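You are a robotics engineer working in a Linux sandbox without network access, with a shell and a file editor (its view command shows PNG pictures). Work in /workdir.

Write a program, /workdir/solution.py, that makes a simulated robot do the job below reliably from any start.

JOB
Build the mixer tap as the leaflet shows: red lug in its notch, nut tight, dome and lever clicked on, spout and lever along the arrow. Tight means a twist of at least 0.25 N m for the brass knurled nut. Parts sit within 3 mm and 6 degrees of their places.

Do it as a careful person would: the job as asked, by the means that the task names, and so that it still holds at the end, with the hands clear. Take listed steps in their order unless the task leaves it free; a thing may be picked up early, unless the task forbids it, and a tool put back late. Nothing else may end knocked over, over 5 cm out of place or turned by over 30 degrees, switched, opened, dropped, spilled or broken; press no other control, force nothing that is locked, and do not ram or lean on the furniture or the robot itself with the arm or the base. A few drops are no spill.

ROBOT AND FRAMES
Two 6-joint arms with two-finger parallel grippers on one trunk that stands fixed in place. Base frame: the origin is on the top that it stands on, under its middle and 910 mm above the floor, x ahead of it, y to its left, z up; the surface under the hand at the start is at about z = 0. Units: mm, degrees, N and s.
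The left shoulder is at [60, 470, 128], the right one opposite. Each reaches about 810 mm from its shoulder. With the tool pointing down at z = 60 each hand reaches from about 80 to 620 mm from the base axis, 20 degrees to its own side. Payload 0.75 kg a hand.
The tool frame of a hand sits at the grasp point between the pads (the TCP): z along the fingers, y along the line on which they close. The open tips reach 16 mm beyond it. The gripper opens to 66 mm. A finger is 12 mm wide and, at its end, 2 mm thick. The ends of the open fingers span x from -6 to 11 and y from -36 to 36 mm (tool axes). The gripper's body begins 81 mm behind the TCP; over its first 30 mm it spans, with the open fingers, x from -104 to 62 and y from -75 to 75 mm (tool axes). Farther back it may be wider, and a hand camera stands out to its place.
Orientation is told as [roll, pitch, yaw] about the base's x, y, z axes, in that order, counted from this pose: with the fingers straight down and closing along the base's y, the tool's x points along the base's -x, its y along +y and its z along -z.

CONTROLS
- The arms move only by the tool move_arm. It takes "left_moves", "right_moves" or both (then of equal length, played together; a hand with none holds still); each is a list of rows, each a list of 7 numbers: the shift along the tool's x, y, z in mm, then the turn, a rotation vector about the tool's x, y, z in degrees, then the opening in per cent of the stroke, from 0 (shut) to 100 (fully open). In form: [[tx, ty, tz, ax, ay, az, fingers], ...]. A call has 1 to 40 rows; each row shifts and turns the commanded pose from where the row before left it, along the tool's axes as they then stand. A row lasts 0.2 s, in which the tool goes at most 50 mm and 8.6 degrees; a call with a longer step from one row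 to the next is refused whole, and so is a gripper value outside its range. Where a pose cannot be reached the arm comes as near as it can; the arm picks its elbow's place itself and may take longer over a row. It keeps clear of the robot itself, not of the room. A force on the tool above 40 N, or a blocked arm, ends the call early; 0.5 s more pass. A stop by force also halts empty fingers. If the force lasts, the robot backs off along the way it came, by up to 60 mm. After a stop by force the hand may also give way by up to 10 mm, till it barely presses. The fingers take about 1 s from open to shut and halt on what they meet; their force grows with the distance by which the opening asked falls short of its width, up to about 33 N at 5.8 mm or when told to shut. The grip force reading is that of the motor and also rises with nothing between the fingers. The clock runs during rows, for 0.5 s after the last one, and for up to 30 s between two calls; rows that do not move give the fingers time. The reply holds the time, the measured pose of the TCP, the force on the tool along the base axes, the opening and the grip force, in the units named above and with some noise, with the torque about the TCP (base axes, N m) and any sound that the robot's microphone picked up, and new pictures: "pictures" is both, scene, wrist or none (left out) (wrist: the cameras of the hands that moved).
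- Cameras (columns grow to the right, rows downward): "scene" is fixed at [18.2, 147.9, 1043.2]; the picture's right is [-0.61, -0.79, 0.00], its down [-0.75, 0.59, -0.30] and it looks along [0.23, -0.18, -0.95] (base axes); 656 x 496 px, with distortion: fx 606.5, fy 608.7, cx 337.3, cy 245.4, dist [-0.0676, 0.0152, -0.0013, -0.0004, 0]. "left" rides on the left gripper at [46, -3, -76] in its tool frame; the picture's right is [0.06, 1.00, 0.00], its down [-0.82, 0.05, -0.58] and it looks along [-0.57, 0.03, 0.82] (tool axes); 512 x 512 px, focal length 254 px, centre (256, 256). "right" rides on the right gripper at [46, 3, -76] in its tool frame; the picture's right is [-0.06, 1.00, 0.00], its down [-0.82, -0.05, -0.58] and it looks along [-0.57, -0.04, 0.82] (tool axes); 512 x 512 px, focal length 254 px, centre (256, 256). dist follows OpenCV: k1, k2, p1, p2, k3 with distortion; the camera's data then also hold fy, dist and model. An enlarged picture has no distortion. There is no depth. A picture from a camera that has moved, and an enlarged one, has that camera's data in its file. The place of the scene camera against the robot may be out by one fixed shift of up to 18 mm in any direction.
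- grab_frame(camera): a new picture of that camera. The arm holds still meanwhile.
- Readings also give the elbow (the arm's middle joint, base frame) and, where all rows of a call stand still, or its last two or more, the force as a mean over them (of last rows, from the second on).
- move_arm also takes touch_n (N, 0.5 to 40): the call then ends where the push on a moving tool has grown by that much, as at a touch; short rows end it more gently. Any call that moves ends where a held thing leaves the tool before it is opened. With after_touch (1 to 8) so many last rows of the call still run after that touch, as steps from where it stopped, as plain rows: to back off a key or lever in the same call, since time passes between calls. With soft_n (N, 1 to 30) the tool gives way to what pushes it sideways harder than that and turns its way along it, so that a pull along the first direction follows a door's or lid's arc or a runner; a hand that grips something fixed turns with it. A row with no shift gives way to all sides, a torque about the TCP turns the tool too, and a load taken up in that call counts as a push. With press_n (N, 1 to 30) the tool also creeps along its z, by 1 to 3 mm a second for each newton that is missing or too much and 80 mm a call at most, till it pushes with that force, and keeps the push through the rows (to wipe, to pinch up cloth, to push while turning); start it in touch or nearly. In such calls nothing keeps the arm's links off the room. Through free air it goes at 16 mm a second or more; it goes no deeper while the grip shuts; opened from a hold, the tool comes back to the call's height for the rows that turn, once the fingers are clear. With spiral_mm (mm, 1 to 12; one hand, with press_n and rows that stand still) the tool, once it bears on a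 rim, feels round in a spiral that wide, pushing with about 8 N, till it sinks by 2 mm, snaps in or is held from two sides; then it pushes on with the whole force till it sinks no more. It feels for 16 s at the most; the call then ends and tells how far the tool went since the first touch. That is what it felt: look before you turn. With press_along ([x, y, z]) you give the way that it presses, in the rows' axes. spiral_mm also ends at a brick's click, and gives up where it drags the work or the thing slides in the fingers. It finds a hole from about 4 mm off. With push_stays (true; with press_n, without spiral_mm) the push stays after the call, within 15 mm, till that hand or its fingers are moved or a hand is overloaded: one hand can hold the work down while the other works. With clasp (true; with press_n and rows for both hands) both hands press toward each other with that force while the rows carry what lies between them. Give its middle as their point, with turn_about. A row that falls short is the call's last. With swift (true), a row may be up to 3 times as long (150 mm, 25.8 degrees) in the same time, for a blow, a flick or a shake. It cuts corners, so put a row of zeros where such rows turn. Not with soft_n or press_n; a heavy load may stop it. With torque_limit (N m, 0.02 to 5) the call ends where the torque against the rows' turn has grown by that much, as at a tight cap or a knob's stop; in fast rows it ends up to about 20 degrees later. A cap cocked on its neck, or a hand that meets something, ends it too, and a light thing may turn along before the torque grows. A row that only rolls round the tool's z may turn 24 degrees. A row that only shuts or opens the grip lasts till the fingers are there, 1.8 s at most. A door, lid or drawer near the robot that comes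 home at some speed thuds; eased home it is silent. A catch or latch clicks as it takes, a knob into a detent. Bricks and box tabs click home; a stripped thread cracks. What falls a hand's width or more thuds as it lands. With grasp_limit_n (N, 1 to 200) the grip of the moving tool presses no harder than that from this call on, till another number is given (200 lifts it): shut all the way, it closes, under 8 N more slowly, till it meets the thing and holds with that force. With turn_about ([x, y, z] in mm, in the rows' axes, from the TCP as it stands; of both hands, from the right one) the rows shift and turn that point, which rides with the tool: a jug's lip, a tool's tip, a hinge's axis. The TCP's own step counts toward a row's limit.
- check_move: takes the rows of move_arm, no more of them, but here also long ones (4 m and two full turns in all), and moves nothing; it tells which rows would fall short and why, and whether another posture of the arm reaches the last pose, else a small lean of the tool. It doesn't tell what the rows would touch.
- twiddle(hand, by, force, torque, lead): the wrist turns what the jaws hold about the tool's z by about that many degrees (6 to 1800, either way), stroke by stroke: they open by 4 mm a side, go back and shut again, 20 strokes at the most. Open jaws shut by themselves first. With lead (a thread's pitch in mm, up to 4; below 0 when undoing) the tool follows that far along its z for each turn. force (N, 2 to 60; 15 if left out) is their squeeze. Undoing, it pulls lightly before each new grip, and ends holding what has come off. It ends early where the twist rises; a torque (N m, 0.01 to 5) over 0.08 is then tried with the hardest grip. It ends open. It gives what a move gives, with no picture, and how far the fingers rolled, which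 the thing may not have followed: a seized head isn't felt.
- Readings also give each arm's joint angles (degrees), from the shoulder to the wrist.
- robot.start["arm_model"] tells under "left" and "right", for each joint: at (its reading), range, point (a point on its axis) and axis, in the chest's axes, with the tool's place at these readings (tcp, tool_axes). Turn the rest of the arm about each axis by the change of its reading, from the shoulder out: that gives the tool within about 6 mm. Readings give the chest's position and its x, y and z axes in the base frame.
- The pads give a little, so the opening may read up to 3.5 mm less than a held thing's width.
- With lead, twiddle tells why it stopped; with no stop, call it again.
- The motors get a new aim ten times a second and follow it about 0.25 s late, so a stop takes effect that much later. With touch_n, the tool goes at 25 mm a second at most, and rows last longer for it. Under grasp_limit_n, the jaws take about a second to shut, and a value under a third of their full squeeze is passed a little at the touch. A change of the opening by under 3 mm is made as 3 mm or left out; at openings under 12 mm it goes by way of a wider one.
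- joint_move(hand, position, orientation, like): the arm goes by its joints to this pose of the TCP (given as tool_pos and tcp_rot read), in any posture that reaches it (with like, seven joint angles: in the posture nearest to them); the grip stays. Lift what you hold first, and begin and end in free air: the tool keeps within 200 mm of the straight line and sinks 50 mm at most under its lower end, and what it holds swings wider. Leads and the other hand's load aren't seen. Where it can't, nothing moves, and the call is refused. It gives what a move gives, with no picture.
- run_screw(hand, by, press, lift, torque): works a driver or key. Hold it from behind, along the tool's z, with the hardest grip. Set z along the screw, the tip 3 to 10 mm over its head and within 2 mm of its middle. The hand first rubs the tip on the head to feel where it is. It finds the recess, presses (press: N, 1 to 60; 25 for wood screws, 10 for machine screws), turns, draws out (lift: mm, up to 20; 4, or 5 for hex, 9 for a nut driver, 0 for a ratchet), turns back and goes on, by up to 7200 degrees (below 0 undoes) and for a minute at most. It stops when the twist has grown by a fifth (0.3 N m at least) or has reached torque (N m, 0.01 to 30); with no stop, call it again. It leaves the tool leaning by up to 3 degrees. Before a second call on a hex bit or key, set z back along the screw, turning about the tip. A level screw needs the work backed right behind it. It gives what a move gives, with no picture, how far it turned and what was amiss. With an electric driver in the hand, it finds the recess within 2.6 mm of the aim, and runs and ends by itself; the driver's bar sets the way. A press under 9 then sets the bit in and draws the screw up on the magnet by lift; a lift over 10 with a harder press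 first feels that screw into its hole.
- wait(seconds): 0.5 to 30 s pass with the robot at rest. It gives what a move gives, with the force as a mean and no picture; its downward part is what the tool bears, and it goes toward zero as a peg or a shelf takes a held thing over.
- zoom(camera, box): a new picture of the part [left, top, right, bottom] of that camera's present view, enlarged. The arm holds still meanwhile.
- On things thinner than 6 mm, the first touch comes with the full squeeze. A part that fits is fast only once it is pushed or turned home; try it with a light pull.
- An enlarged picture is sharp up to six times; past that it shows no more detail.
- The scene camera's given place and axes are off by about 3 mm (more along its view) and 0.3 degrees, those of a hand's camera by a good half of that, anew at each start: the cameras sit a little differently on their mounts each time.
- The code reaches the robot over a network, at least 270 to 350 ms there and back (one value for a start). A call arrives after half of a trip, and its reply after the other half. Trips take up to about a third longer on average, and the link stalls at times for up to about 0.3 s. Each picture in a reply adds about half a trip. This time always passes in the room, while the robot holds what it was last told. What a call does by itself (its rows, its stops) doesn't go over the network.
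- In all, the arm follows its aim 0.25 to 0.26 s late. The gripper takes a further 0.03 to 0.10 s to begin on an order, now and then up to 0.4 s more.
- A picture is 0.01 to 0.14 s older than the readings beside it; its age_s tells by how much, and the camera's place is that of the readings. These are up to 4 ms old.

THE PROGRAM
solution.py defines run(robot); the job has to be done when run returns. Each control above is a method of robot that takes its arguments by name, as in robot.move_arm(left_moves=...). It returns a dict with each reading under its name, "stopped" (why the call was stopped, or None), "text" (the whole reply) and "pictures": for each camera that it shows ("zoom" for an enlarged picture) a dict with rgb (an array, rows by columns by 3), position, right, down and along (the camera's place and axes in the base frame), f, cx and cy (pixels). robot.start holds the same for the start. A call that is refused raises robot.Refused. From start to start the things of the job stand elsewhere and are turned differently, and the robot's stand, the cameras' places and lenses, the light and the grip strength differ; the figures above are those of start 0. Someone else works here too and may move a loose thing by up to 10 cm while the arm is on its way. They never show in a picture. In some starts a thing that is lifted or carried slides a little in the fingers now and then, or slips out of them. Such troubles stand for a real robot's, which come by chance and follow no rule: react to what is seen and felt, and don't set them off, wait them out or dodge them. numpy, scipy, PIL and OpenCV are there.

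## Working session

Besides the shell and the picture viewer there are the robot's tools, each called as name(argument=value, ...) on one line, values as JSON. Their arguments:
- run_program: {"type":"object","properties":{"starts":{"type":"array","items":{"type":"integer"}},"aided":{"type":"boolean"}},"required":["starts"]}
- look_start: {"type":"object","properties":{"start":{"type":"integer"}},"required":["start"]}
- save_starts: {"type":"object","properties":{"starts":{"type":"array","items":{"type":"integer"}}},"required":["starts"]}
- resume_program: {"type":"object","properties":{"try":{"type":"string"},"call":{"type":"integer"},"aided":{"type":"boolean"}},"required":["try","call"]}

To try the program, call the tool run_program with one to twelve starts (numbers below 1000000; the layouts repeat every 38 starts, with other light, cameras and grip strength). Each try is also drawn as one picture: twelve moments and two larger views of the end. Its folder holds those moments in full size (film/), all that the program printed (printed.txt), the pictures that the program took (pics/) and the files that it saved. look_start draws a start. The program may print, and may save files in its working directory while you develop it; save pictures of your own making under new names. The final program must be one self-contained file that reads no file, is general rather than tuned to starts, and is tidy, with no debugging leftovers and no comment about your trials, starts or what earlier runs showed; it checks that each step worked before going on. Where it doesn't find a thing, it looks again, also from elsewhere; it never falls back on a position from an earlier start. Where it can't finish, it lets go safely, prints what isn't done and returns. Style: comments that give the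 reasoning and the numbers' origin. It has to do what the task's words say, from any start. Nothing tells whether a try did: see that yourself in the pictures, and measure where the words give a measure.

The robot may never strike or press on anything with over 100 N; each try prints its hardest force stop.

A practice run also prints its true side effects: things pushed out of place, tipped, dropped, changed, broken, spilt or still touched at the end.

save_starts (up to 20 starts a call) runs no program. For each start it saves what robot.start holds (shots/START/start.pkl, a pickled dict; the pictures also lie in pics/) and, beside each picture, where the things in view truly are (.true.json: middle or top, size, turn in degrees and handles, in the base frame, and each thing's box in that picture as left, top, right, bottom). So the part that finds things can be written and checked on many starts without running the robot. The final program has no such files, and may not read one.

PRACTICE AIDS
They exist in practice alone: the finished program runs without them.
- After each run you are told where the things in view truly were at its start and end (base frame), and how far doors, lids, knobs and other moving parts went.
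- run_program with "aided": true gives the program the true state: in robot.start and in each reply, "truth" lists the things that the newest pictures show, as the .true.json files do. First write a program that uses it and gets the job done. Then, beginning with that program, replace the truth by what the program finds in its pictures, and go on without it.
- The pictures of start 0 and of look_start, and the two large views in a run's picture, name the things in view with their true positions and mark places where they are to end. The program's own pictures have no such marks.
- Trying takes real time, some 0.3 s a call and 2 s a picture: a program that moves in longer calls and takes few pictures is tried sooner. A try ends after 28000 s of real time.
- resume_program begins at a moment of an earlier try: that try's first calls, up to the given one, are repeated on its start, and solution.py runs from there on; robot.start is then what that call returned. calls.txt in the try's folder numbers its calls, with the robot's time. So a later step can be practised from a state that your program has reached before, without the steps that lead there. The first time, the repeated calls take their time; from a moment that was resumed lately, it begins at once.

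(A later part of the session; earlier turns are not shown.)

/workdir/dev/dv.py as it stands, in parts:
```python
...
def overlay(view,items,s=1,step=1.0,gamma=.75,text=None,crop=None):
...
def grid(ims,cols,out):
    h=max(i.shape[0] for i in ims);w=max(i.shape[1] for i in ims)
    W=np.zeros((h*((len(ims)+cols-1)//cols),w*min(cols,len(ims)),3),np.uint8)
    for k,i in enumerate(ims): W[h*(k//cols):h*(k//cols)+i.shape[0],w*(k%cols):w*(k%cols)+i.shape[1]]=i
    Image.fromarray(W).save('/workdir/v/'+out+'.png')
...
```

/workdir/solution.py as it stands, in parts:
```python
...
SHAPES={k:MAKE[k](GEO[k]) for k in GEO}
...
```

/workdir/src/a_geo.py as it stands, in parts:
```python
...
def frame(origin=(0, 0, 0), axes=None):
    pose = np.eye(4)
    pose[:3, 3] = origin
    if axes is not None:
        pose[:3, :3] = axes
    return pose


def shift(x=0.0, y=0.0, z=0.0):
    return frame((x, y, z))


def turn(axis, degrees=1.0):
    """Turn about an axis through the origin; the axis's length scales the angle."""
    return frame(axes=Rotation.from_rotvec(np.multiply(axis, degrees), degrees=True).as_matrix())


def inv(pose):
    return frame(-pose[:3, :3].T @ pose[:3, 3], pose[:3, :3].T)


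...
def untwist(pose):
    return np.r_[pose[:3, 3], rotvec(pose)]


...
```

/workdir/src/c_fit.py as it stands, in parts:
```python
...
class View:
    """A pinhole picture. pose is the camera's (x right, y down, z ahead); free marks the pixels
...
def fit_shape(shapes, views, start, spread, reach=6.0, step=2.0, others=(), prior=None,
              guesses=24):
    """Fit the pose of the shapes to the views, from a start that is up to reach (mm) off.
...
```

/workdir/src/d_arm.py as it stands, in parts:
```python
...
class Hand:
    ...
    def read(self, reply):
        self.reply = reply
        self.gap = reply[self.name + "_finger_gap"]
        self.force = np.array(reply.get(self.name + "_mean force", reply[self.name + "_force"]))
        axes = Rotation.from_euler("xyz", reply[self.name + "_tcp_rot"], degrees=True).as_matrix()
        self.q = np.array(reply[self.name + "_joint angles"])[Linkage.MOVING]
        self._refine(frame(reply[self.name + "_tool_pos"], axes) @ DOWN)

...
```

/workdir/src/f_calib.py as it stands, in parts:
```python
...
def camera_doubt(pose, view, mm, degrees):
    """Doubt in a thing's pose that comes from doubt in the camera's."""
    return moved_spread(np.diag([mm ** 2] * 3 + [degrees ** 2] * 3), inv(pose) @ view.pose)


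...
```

View /workdir/start0/pics/000_scene.png

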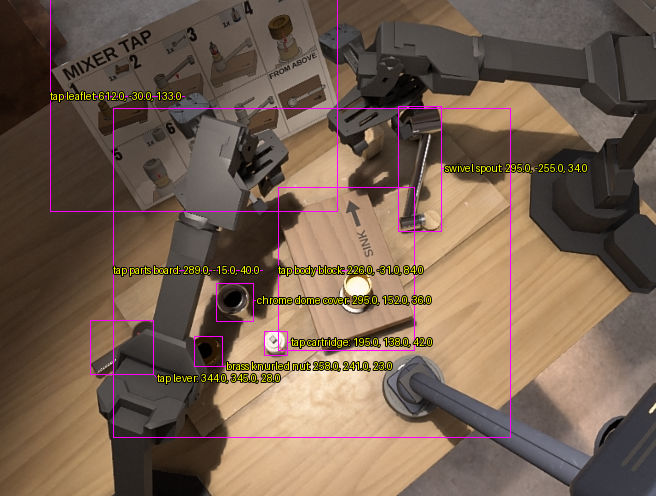

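```bash
cd /workdir; cat > dev/close1.py <<'EOF'
exec(open('/workdir/dev/geom.py').read())
def untab(d):
    v=View(d,d['pose']);v.free=np.unpackbits(d['free'])[:v.rgb.shape[0]*v.rgb.shape[1]].reshape(v.rgb.shape[:2]);return v
D={}
for s in (13,12,0):
    B,T,out=pickle.load(open(f'/workdir/runs/010_start{s}/close.pkl','rb'))
    D[s]=(B,T,[(n,untab(d)) for n,d in out])
EOF
python3 -c "
exec(open('dev/close1.py').read())
for s in D:
    print(s,[n for n,v in D[s][2]])
    for k,t in D[s][1].items(): print('  ',k,{a:b for a,b in t.items() if a not in('name','box')})
for name in ('cartridge','nut','dome','lever','spout','block'):
    ims=[cv2.resize((255*(v.rgb/255.)**.8).astype(np.uint8),(300,300),interpolation=cv2.INTER_AREA) for s in D for n,v in D[s][2] if n==name]
    grid(ims,6,'c_'+name)
print(D[0][2][0][1].rgb.shape)
"
```

```text
13 ['block', 'block', 'block', 'block', 'block', 'block', 'cartridge', 'cartridge', 'nut', 'nut', 'nut', 'nut', 'nut', 'nut', 'dome', 'dome', 'dome', 'dome', 'dome', 'lever', 'lever', 'lever', 'lever', 'lever', 'lever', 'spout', 'spout', 'spout', 'spout', 'spout', 'spout']
   block {'centre': [297.0, 7.0, 84.0], 'size': [240.0, 160.0, 150.0], 'yaw': -18.0, 'tilt': 0, 'foot_top_z': [9.0, 159.0]}
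   cartridge {'centre': [281.0, 172.0, 42.0], 'size': [35.0, 38.0, 66.0], 'yaw': 44.0, 'tilt': 0, 'foot_top_z': [9.0, 75.0]}
   spout {'centre': [289.0, -200.0, 67.0], 'size': [225.0, 53.0, 116.0], 'yaw': -2.0, 'tilt': 0, 'foot_top_z': [9.0, 125.0]}
   nut {'centre': [297.0, 290.0, 23.0], 'size': [47.0, 47.0, 28.0], 'yaw': -3.0, 'tilt': 0, 'foot_top_z': [9.0, 37.0]}
   dome {'centre': [163.0, 291.0, 36.0], 'size': [54.0, 54.0, 54.0], 'yaw': 82.0, 'tilt': 0, 'foot_top_z': [9.0, 64.0]}
   lever {'centre': [437.0, 307.0, 28.0], 'size': [121.0, 45.0, 38.0], 'yaw': -64.0, 'tilt': 0, 'foot_top_z': [9.0, 47.0]}
   tap parts board {'centre': [291.0, 0.0, 40.0], 'size': [680.0, 290.0, 79.0], 'yaw': -92.0, 'tilt': 0, 'foot_top_z': [0.0, 79.0]}
   tap leaflet {'centre': [589.0, -48.0, 133.0], 'size': [420.0, 193.0, 265.0], 'yaw': -93.0, 'tilt': 0, 'foot_top_z': [0.0, 265.0]}
12 ['block', 'block', 'block', 'block', 'block', 'block', 'nut', 'nut', 'nut', 'nut', 'nut', 'nut', 'dome', 'lever', 'lever', 'lever', 'lever', 'lever', 'lever', 'spout', 'spout', 'spout', 'spout', 'spout', 'spout']
   block {'centre': [201.0, 4.0, 84.0], 'size': [240.0, 160.0, 150.0], 'yaw': -92.0, 'tilt': 0, 'foot_top_z': [9.0, 159.0]}
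   cartridge {'centre': [58.0, 135.0, 16.0], 'size': [35.0, 38.0, 66.0], 'yaw': -100.0, 'tilt': 90, 'foot_top_z': [-10.0, 42.0]}
   spout {'centre': [285.0, -242.0, 30.0], 'size': [225.0, 53.0, 116.0], 'yaw': -13.0, 'tilt': 90, 'foot_top_z': [-5.0, 65.0]}
   nut {'centre': [279.0, 269.0, 23.0], 'size': [47.0, 47.0, 28.0], 'yaw': 134.0, 'tilt': 0, 'foot_top_z': [9.0, 37.0]}
   dome {'centre': [280.0, 171.0, 36.0], 'size': [54.0, 54.0, 54.0], 'yaw': 179.0, 'tilt': 0, 'foot_top_z': [9.0, 64.0]}
   lever {'centre': [352.0, 294.0, 28.0], 'size': [121.0, 45.0, 38.0], 'yaw': 87.0, 'tilt': 0, 'foot_top_z': [9.0, 47.0]}
   tap parts board {'centre': [241.0, 2.0, 40.0], 'size': [680.0, 290.0, 79.0], 'yaw': -92.0, 'tilt': 0, 'foot_top_z': [0.0, 79.0]}
   tap leaflet {'centre': [555.0, 12.0, 133.0], 'size': [420.0, 193.0, 265.0], 'yaw': -83.0, 'tilt': 0, 'foot_top_z': [0.0, 265.0]}
0 ['block', 'block', 'block', 'block', 'block', 'block', 'cartridge', 'cartridge', 'nut', 'nut', 'nut', 'nut', 'nut', 'nut', 'dome', 'dome', 'dome', 'dome', 'dome', 'dome', 'lever', 'lever', 'lever', 'lever', 'lever', 'lever', 'spout', 'spout', 'spout', 'spout', 'spout', 'spout']
   block {'centre': [226.0, -31.0, 84.0], 'size': [240.0, 160.0, 150.0], 'yaw': -19.0, 'tilt': 0, 'foot_top_z': [9.0, 159.0]}
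   cartridge {'centre': [195.0, 138.0, 42.0], 'size': [35.0, 38.0, 66.0], 'yaw': -85.0, 'tilt': 0, 'foot_top_z': [9.0, 75.0]}
   spout {'centre': [295.0, -255.0, 34.0], 'size': [225.0, 53.0, 116.0], 'yaw': 154.0, 'tilt': 90, 'foot_top_z': [6.0, 63.0]}
   nut {'centre': [258.0, 241.0, 23.0], 'size': [47.0, 47.0, 28.0], 'yaw': 177.0, 'tilt': 0, 'foot_top_z': [9.0, 37.0]}
   dome {'centre': [295.0, 152.0, 36.0], 'size': [54.0, 54.0, 54.0], 'yaw': 71.0, 'tilt': 0, 'foot_top_z': [9.0, 64.0]}
   lever {'centre': [344.0, 345.0, 28.0], 'size': [121.0, 45.0, 38.0], 'yaw': 91.0, 'tilt': 0, 'foot_top_z': [9.0, 47.0]}
   tap parts board {'centre': [289.0, -15.0, 40.0], 'size': [680.0, 290.0, 79.0], 'yaw': -91.0, 'tilt': 0, 'foot_top_z': [0.0, 79.0]}
   tap leaflet {'centre': [612.0, -30.0, 133.0], 'size': [420.0, 193.0, 265.0], 'yaw': -98.0, 'tilt': 0, 'foot_top_z': [0.0, 265.0]}
(512, 512, 3)
```

View /workdir/v/c_spout.png

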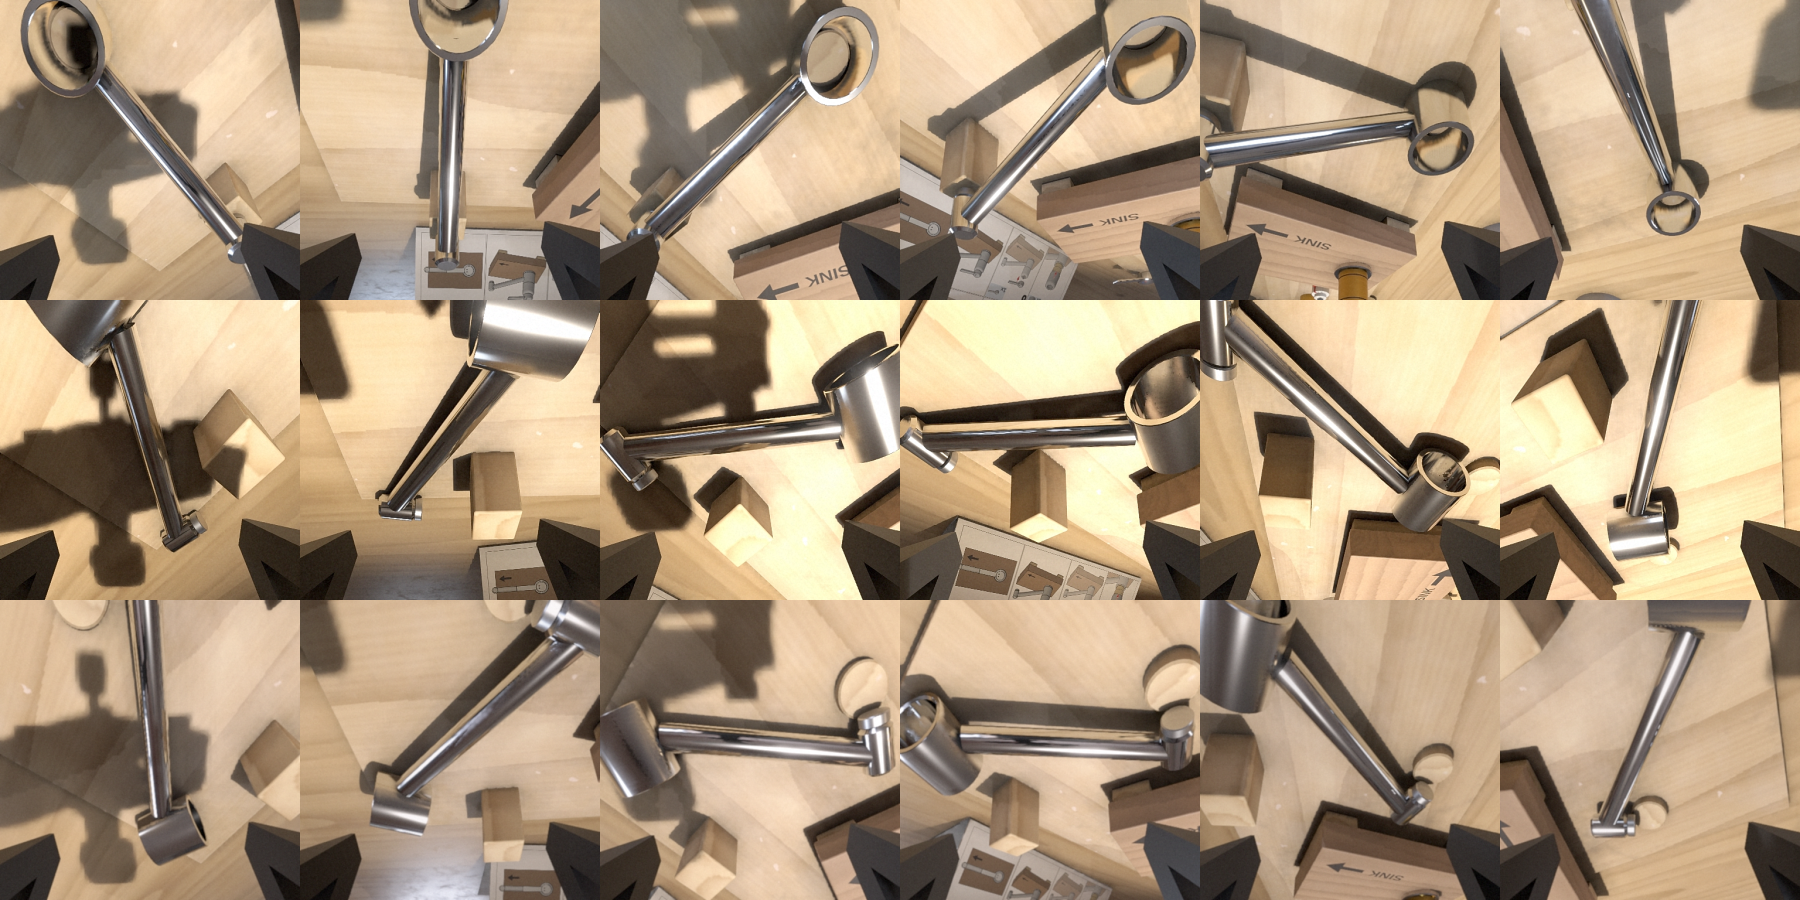

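View /workdir/v/c_lever.png

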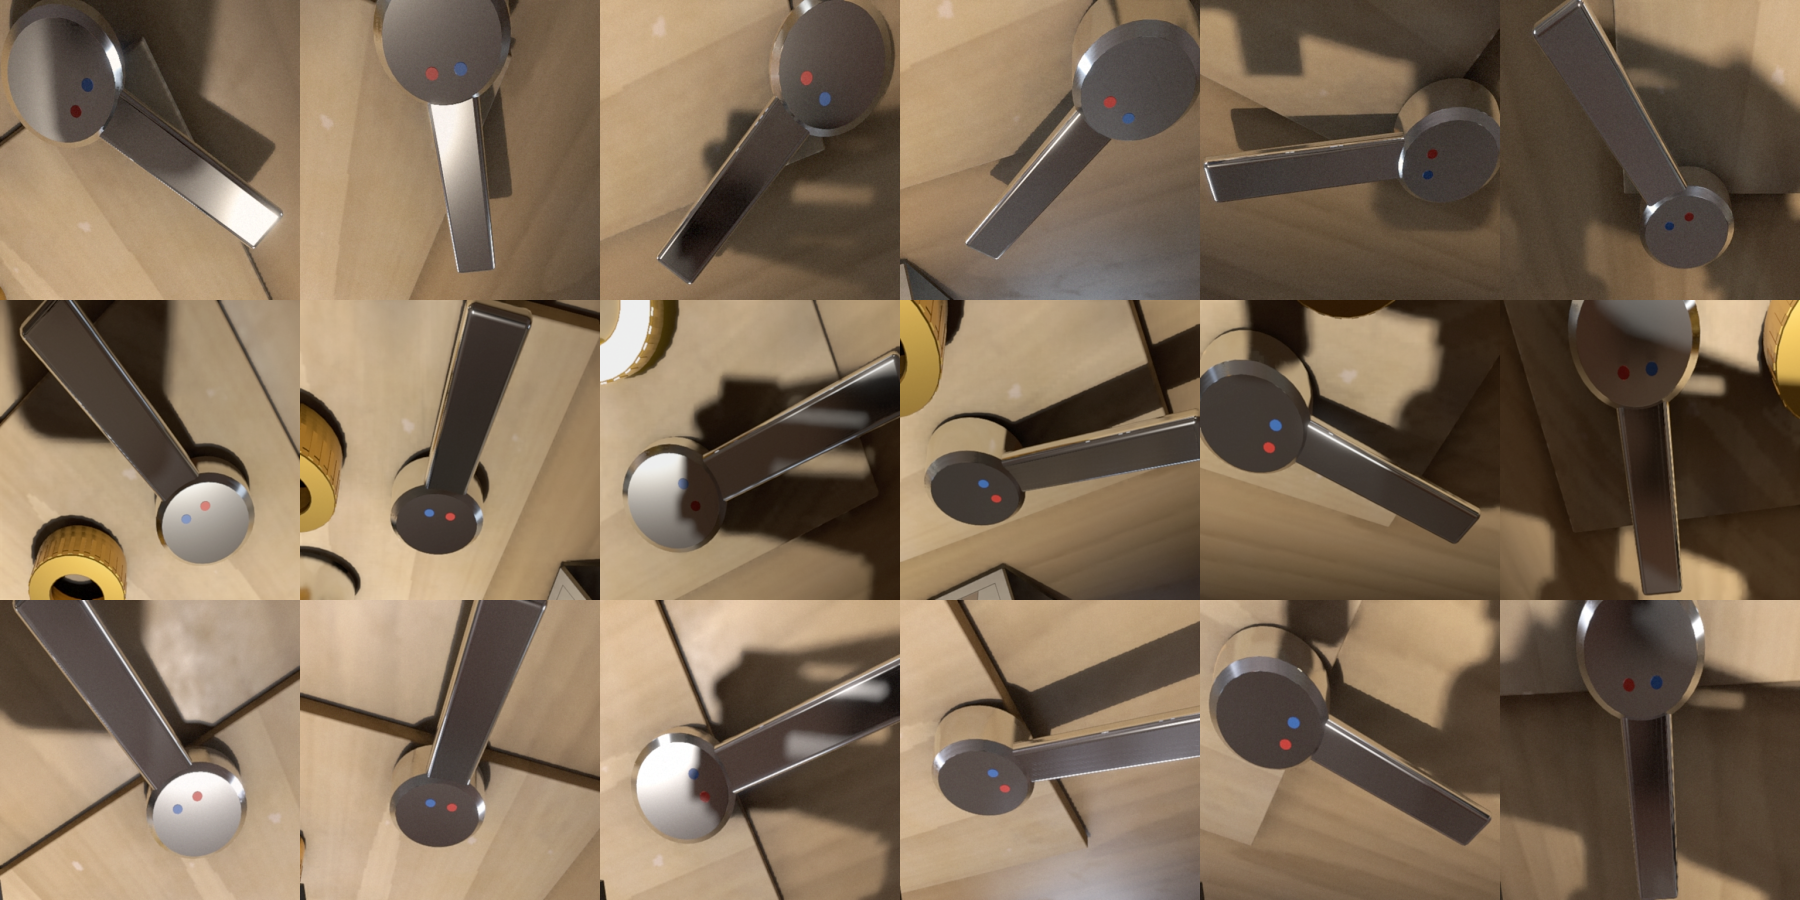

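View /workdir/v/c_block.png

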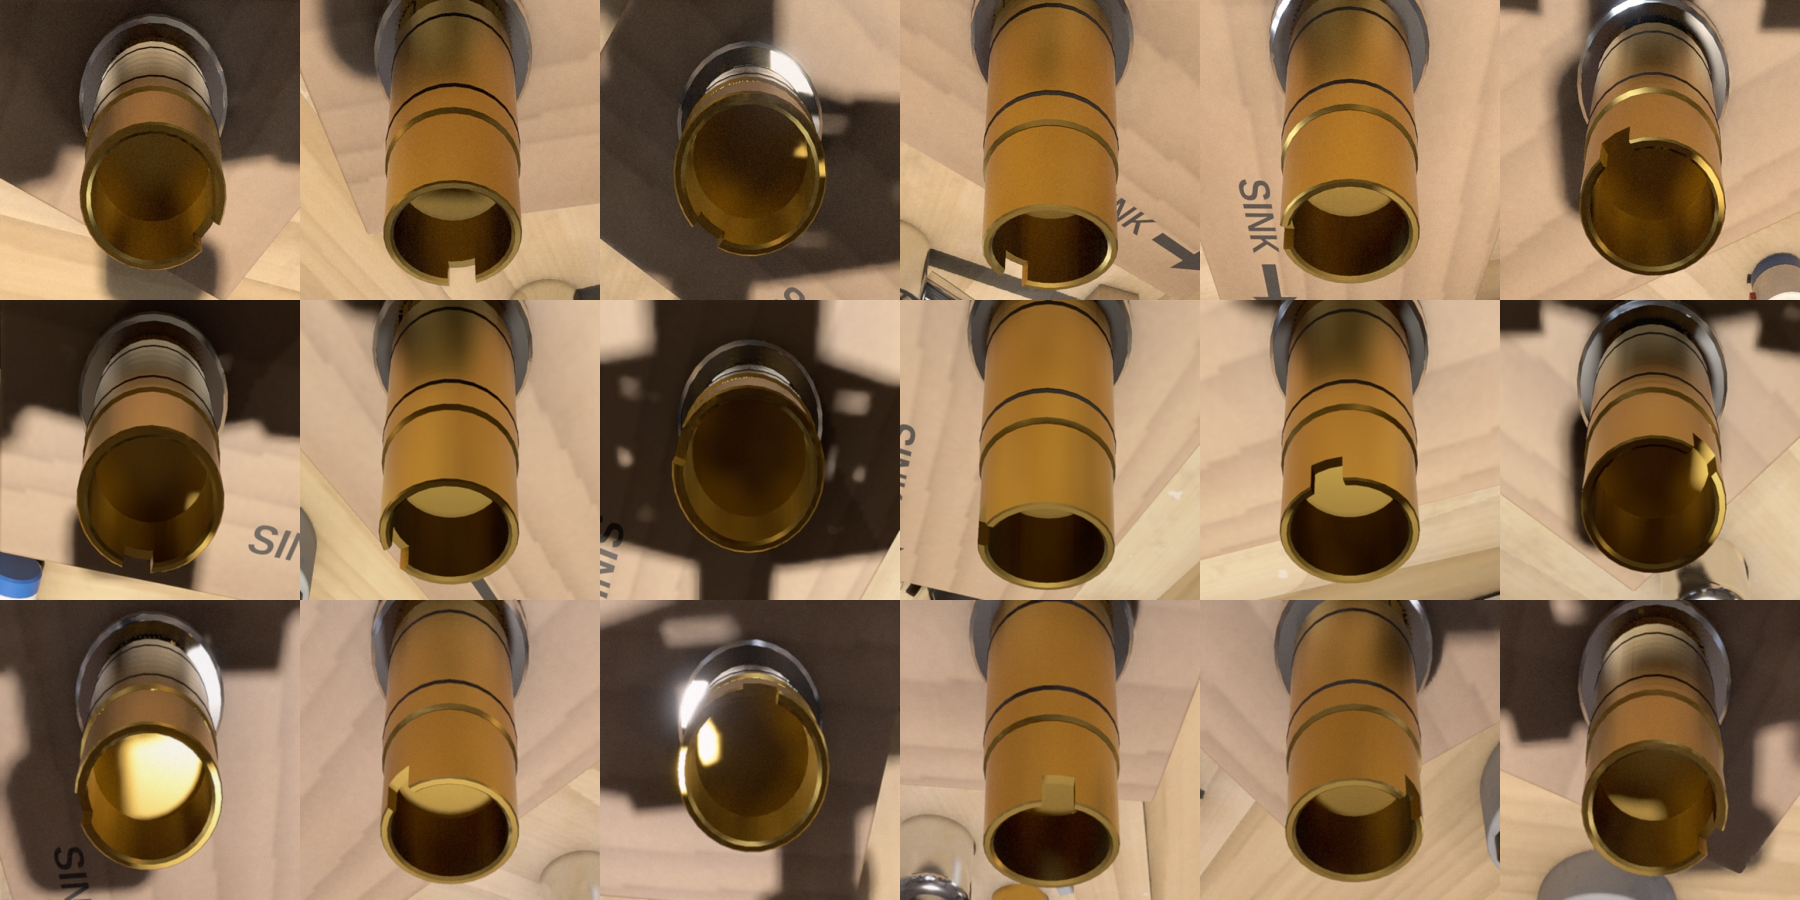

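```bash
cd /workdir; cat > dev/close2.py <<'EOF'
exec(open('/workdir/dev/close1.py').read())
def guess(name,t):
    c=np.array(t['centre']);P=frame(c)@turn(Z,t['yaw'])
    if name=='block': return [frame((*c[:2],66))@turn(Z,t['yaw'])@shift(-60)]
    off={'cartridge':(0,-1.5,-33),'nut':(0,0,-14),'dome':(0,0,-27),'lever':(-38,0,-19),'spout':(-86,0,-58)}[name]
    if name=='cartridge': return [P@shift(0,0,-33)@turn(Z,a) for a in(0,90,180,270)]
    if t['tilt']>60: return [P@turn(X,a)@shift(*off) for a in(90,-90)]
    return [P@shift(*off)]
groups={}
for name in SHAPES:
    groups[name]=[]
    for s,(B,T,V) in D.items():
        vs=[v for n,v in V if n==name]
        if not vs: continue
        fs=[fit_shape(SHAPES[name],vs,P,(6,6,3,3,3,6),reach=10,guesses=100) for P in guess(name,T[name])]
        k=int(np.argmax([f.score for f in fs]));f=fs[k]
        print(name,s,k,np.round([f.score for f in fs],2),untwist(inv(guess(name,T[name])[k])@f.pose))
        for v in vs:
            g=fit_shape(SHAPES[name],[v],f.pose,camera_doubt(f.pose,v,.8,.4),reach=2.5)
            groups[name].append([[v],g.pose])
pickle.dump({n:[g[1] for g in gs] for n,gs in groups.items()},open('/workdir/dev/closeposes.pkl','wb'))
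for name in SHAPES:
    grid([overlay(g[0][0],[(SHAPES[name],g[1])],1,.5) for g in groups[name][::2]][:8],4,'o_'+name)
EOF
time python3 dev/close2.py
```

```text
block 13 0 [0.36] [ 4.55  2.44  1.31 -0.39 -0.57  0.37]
block 12 0 [0.39] [ 2.51  1.25  2.35  0.62 -0.49 -0.54]
block 0 0 [0.32] [ 5.28  3.71  2.36  0.28 -0.43 -0.31]
cartridge 13 3 [0.41 0.4  0.45 0.49] [ 0.14  3.32  0.62  0.03 -0.83 -0.23]
cartridge 0 0 [0.47 0.4  0.36 0.45] [-1.95  6.47  0.52  0.44 -0.67  0.41]
nut 13 0 [0.34] [ 2.26  1.49 -0.05 -0.27 -0.45 -0.  ]
nut 12 0 [0.32] [-1.7  -0.85  1.36 -0.51 -0.38 -0.  ]
nut 0 0 [0.33] [-2.6  -2.98 -0.06  1.32  1.41  0.  ]
dome 13 0 [0.31] [ 0.38 -2.33  1.39 -0.42 -0.04 -0.  ]
dome 12 0 [0.58] [-1.61 -1.69  1.75 -0.71  0.99 -0.  ]
dome 0 0 [0.28] [ 4.11 -1.05  0.53  0.9   1.13 -0.  ]
lever 13 0 [0.3] [-2.51  4.14 -1.22 -0.84 -0.71 -0.6 ]
lever 12 0 [0.29] [ 0.55 -1.03  0.35  0.83 -2.77 -0.66]
lever 0 0 [0.32] [ 4.6  -2.12 -1.48 -0.21 -1.1   0.15]
spout 13 0 [0.34] [ 8.54  2.07  0.15  0.32 -0.97 -0.59]
spout 12 0 [0.33 0.06] [ 0.37  8.37  0.42  0.13 -1.15 -4.07]
spout 0 0 [0.22 0.05] [-2.71  6.65  1.6   2.56 -1.7  -0.81]
real	0m17.780s
user	0m24.060s
sys	0m1.382s
```

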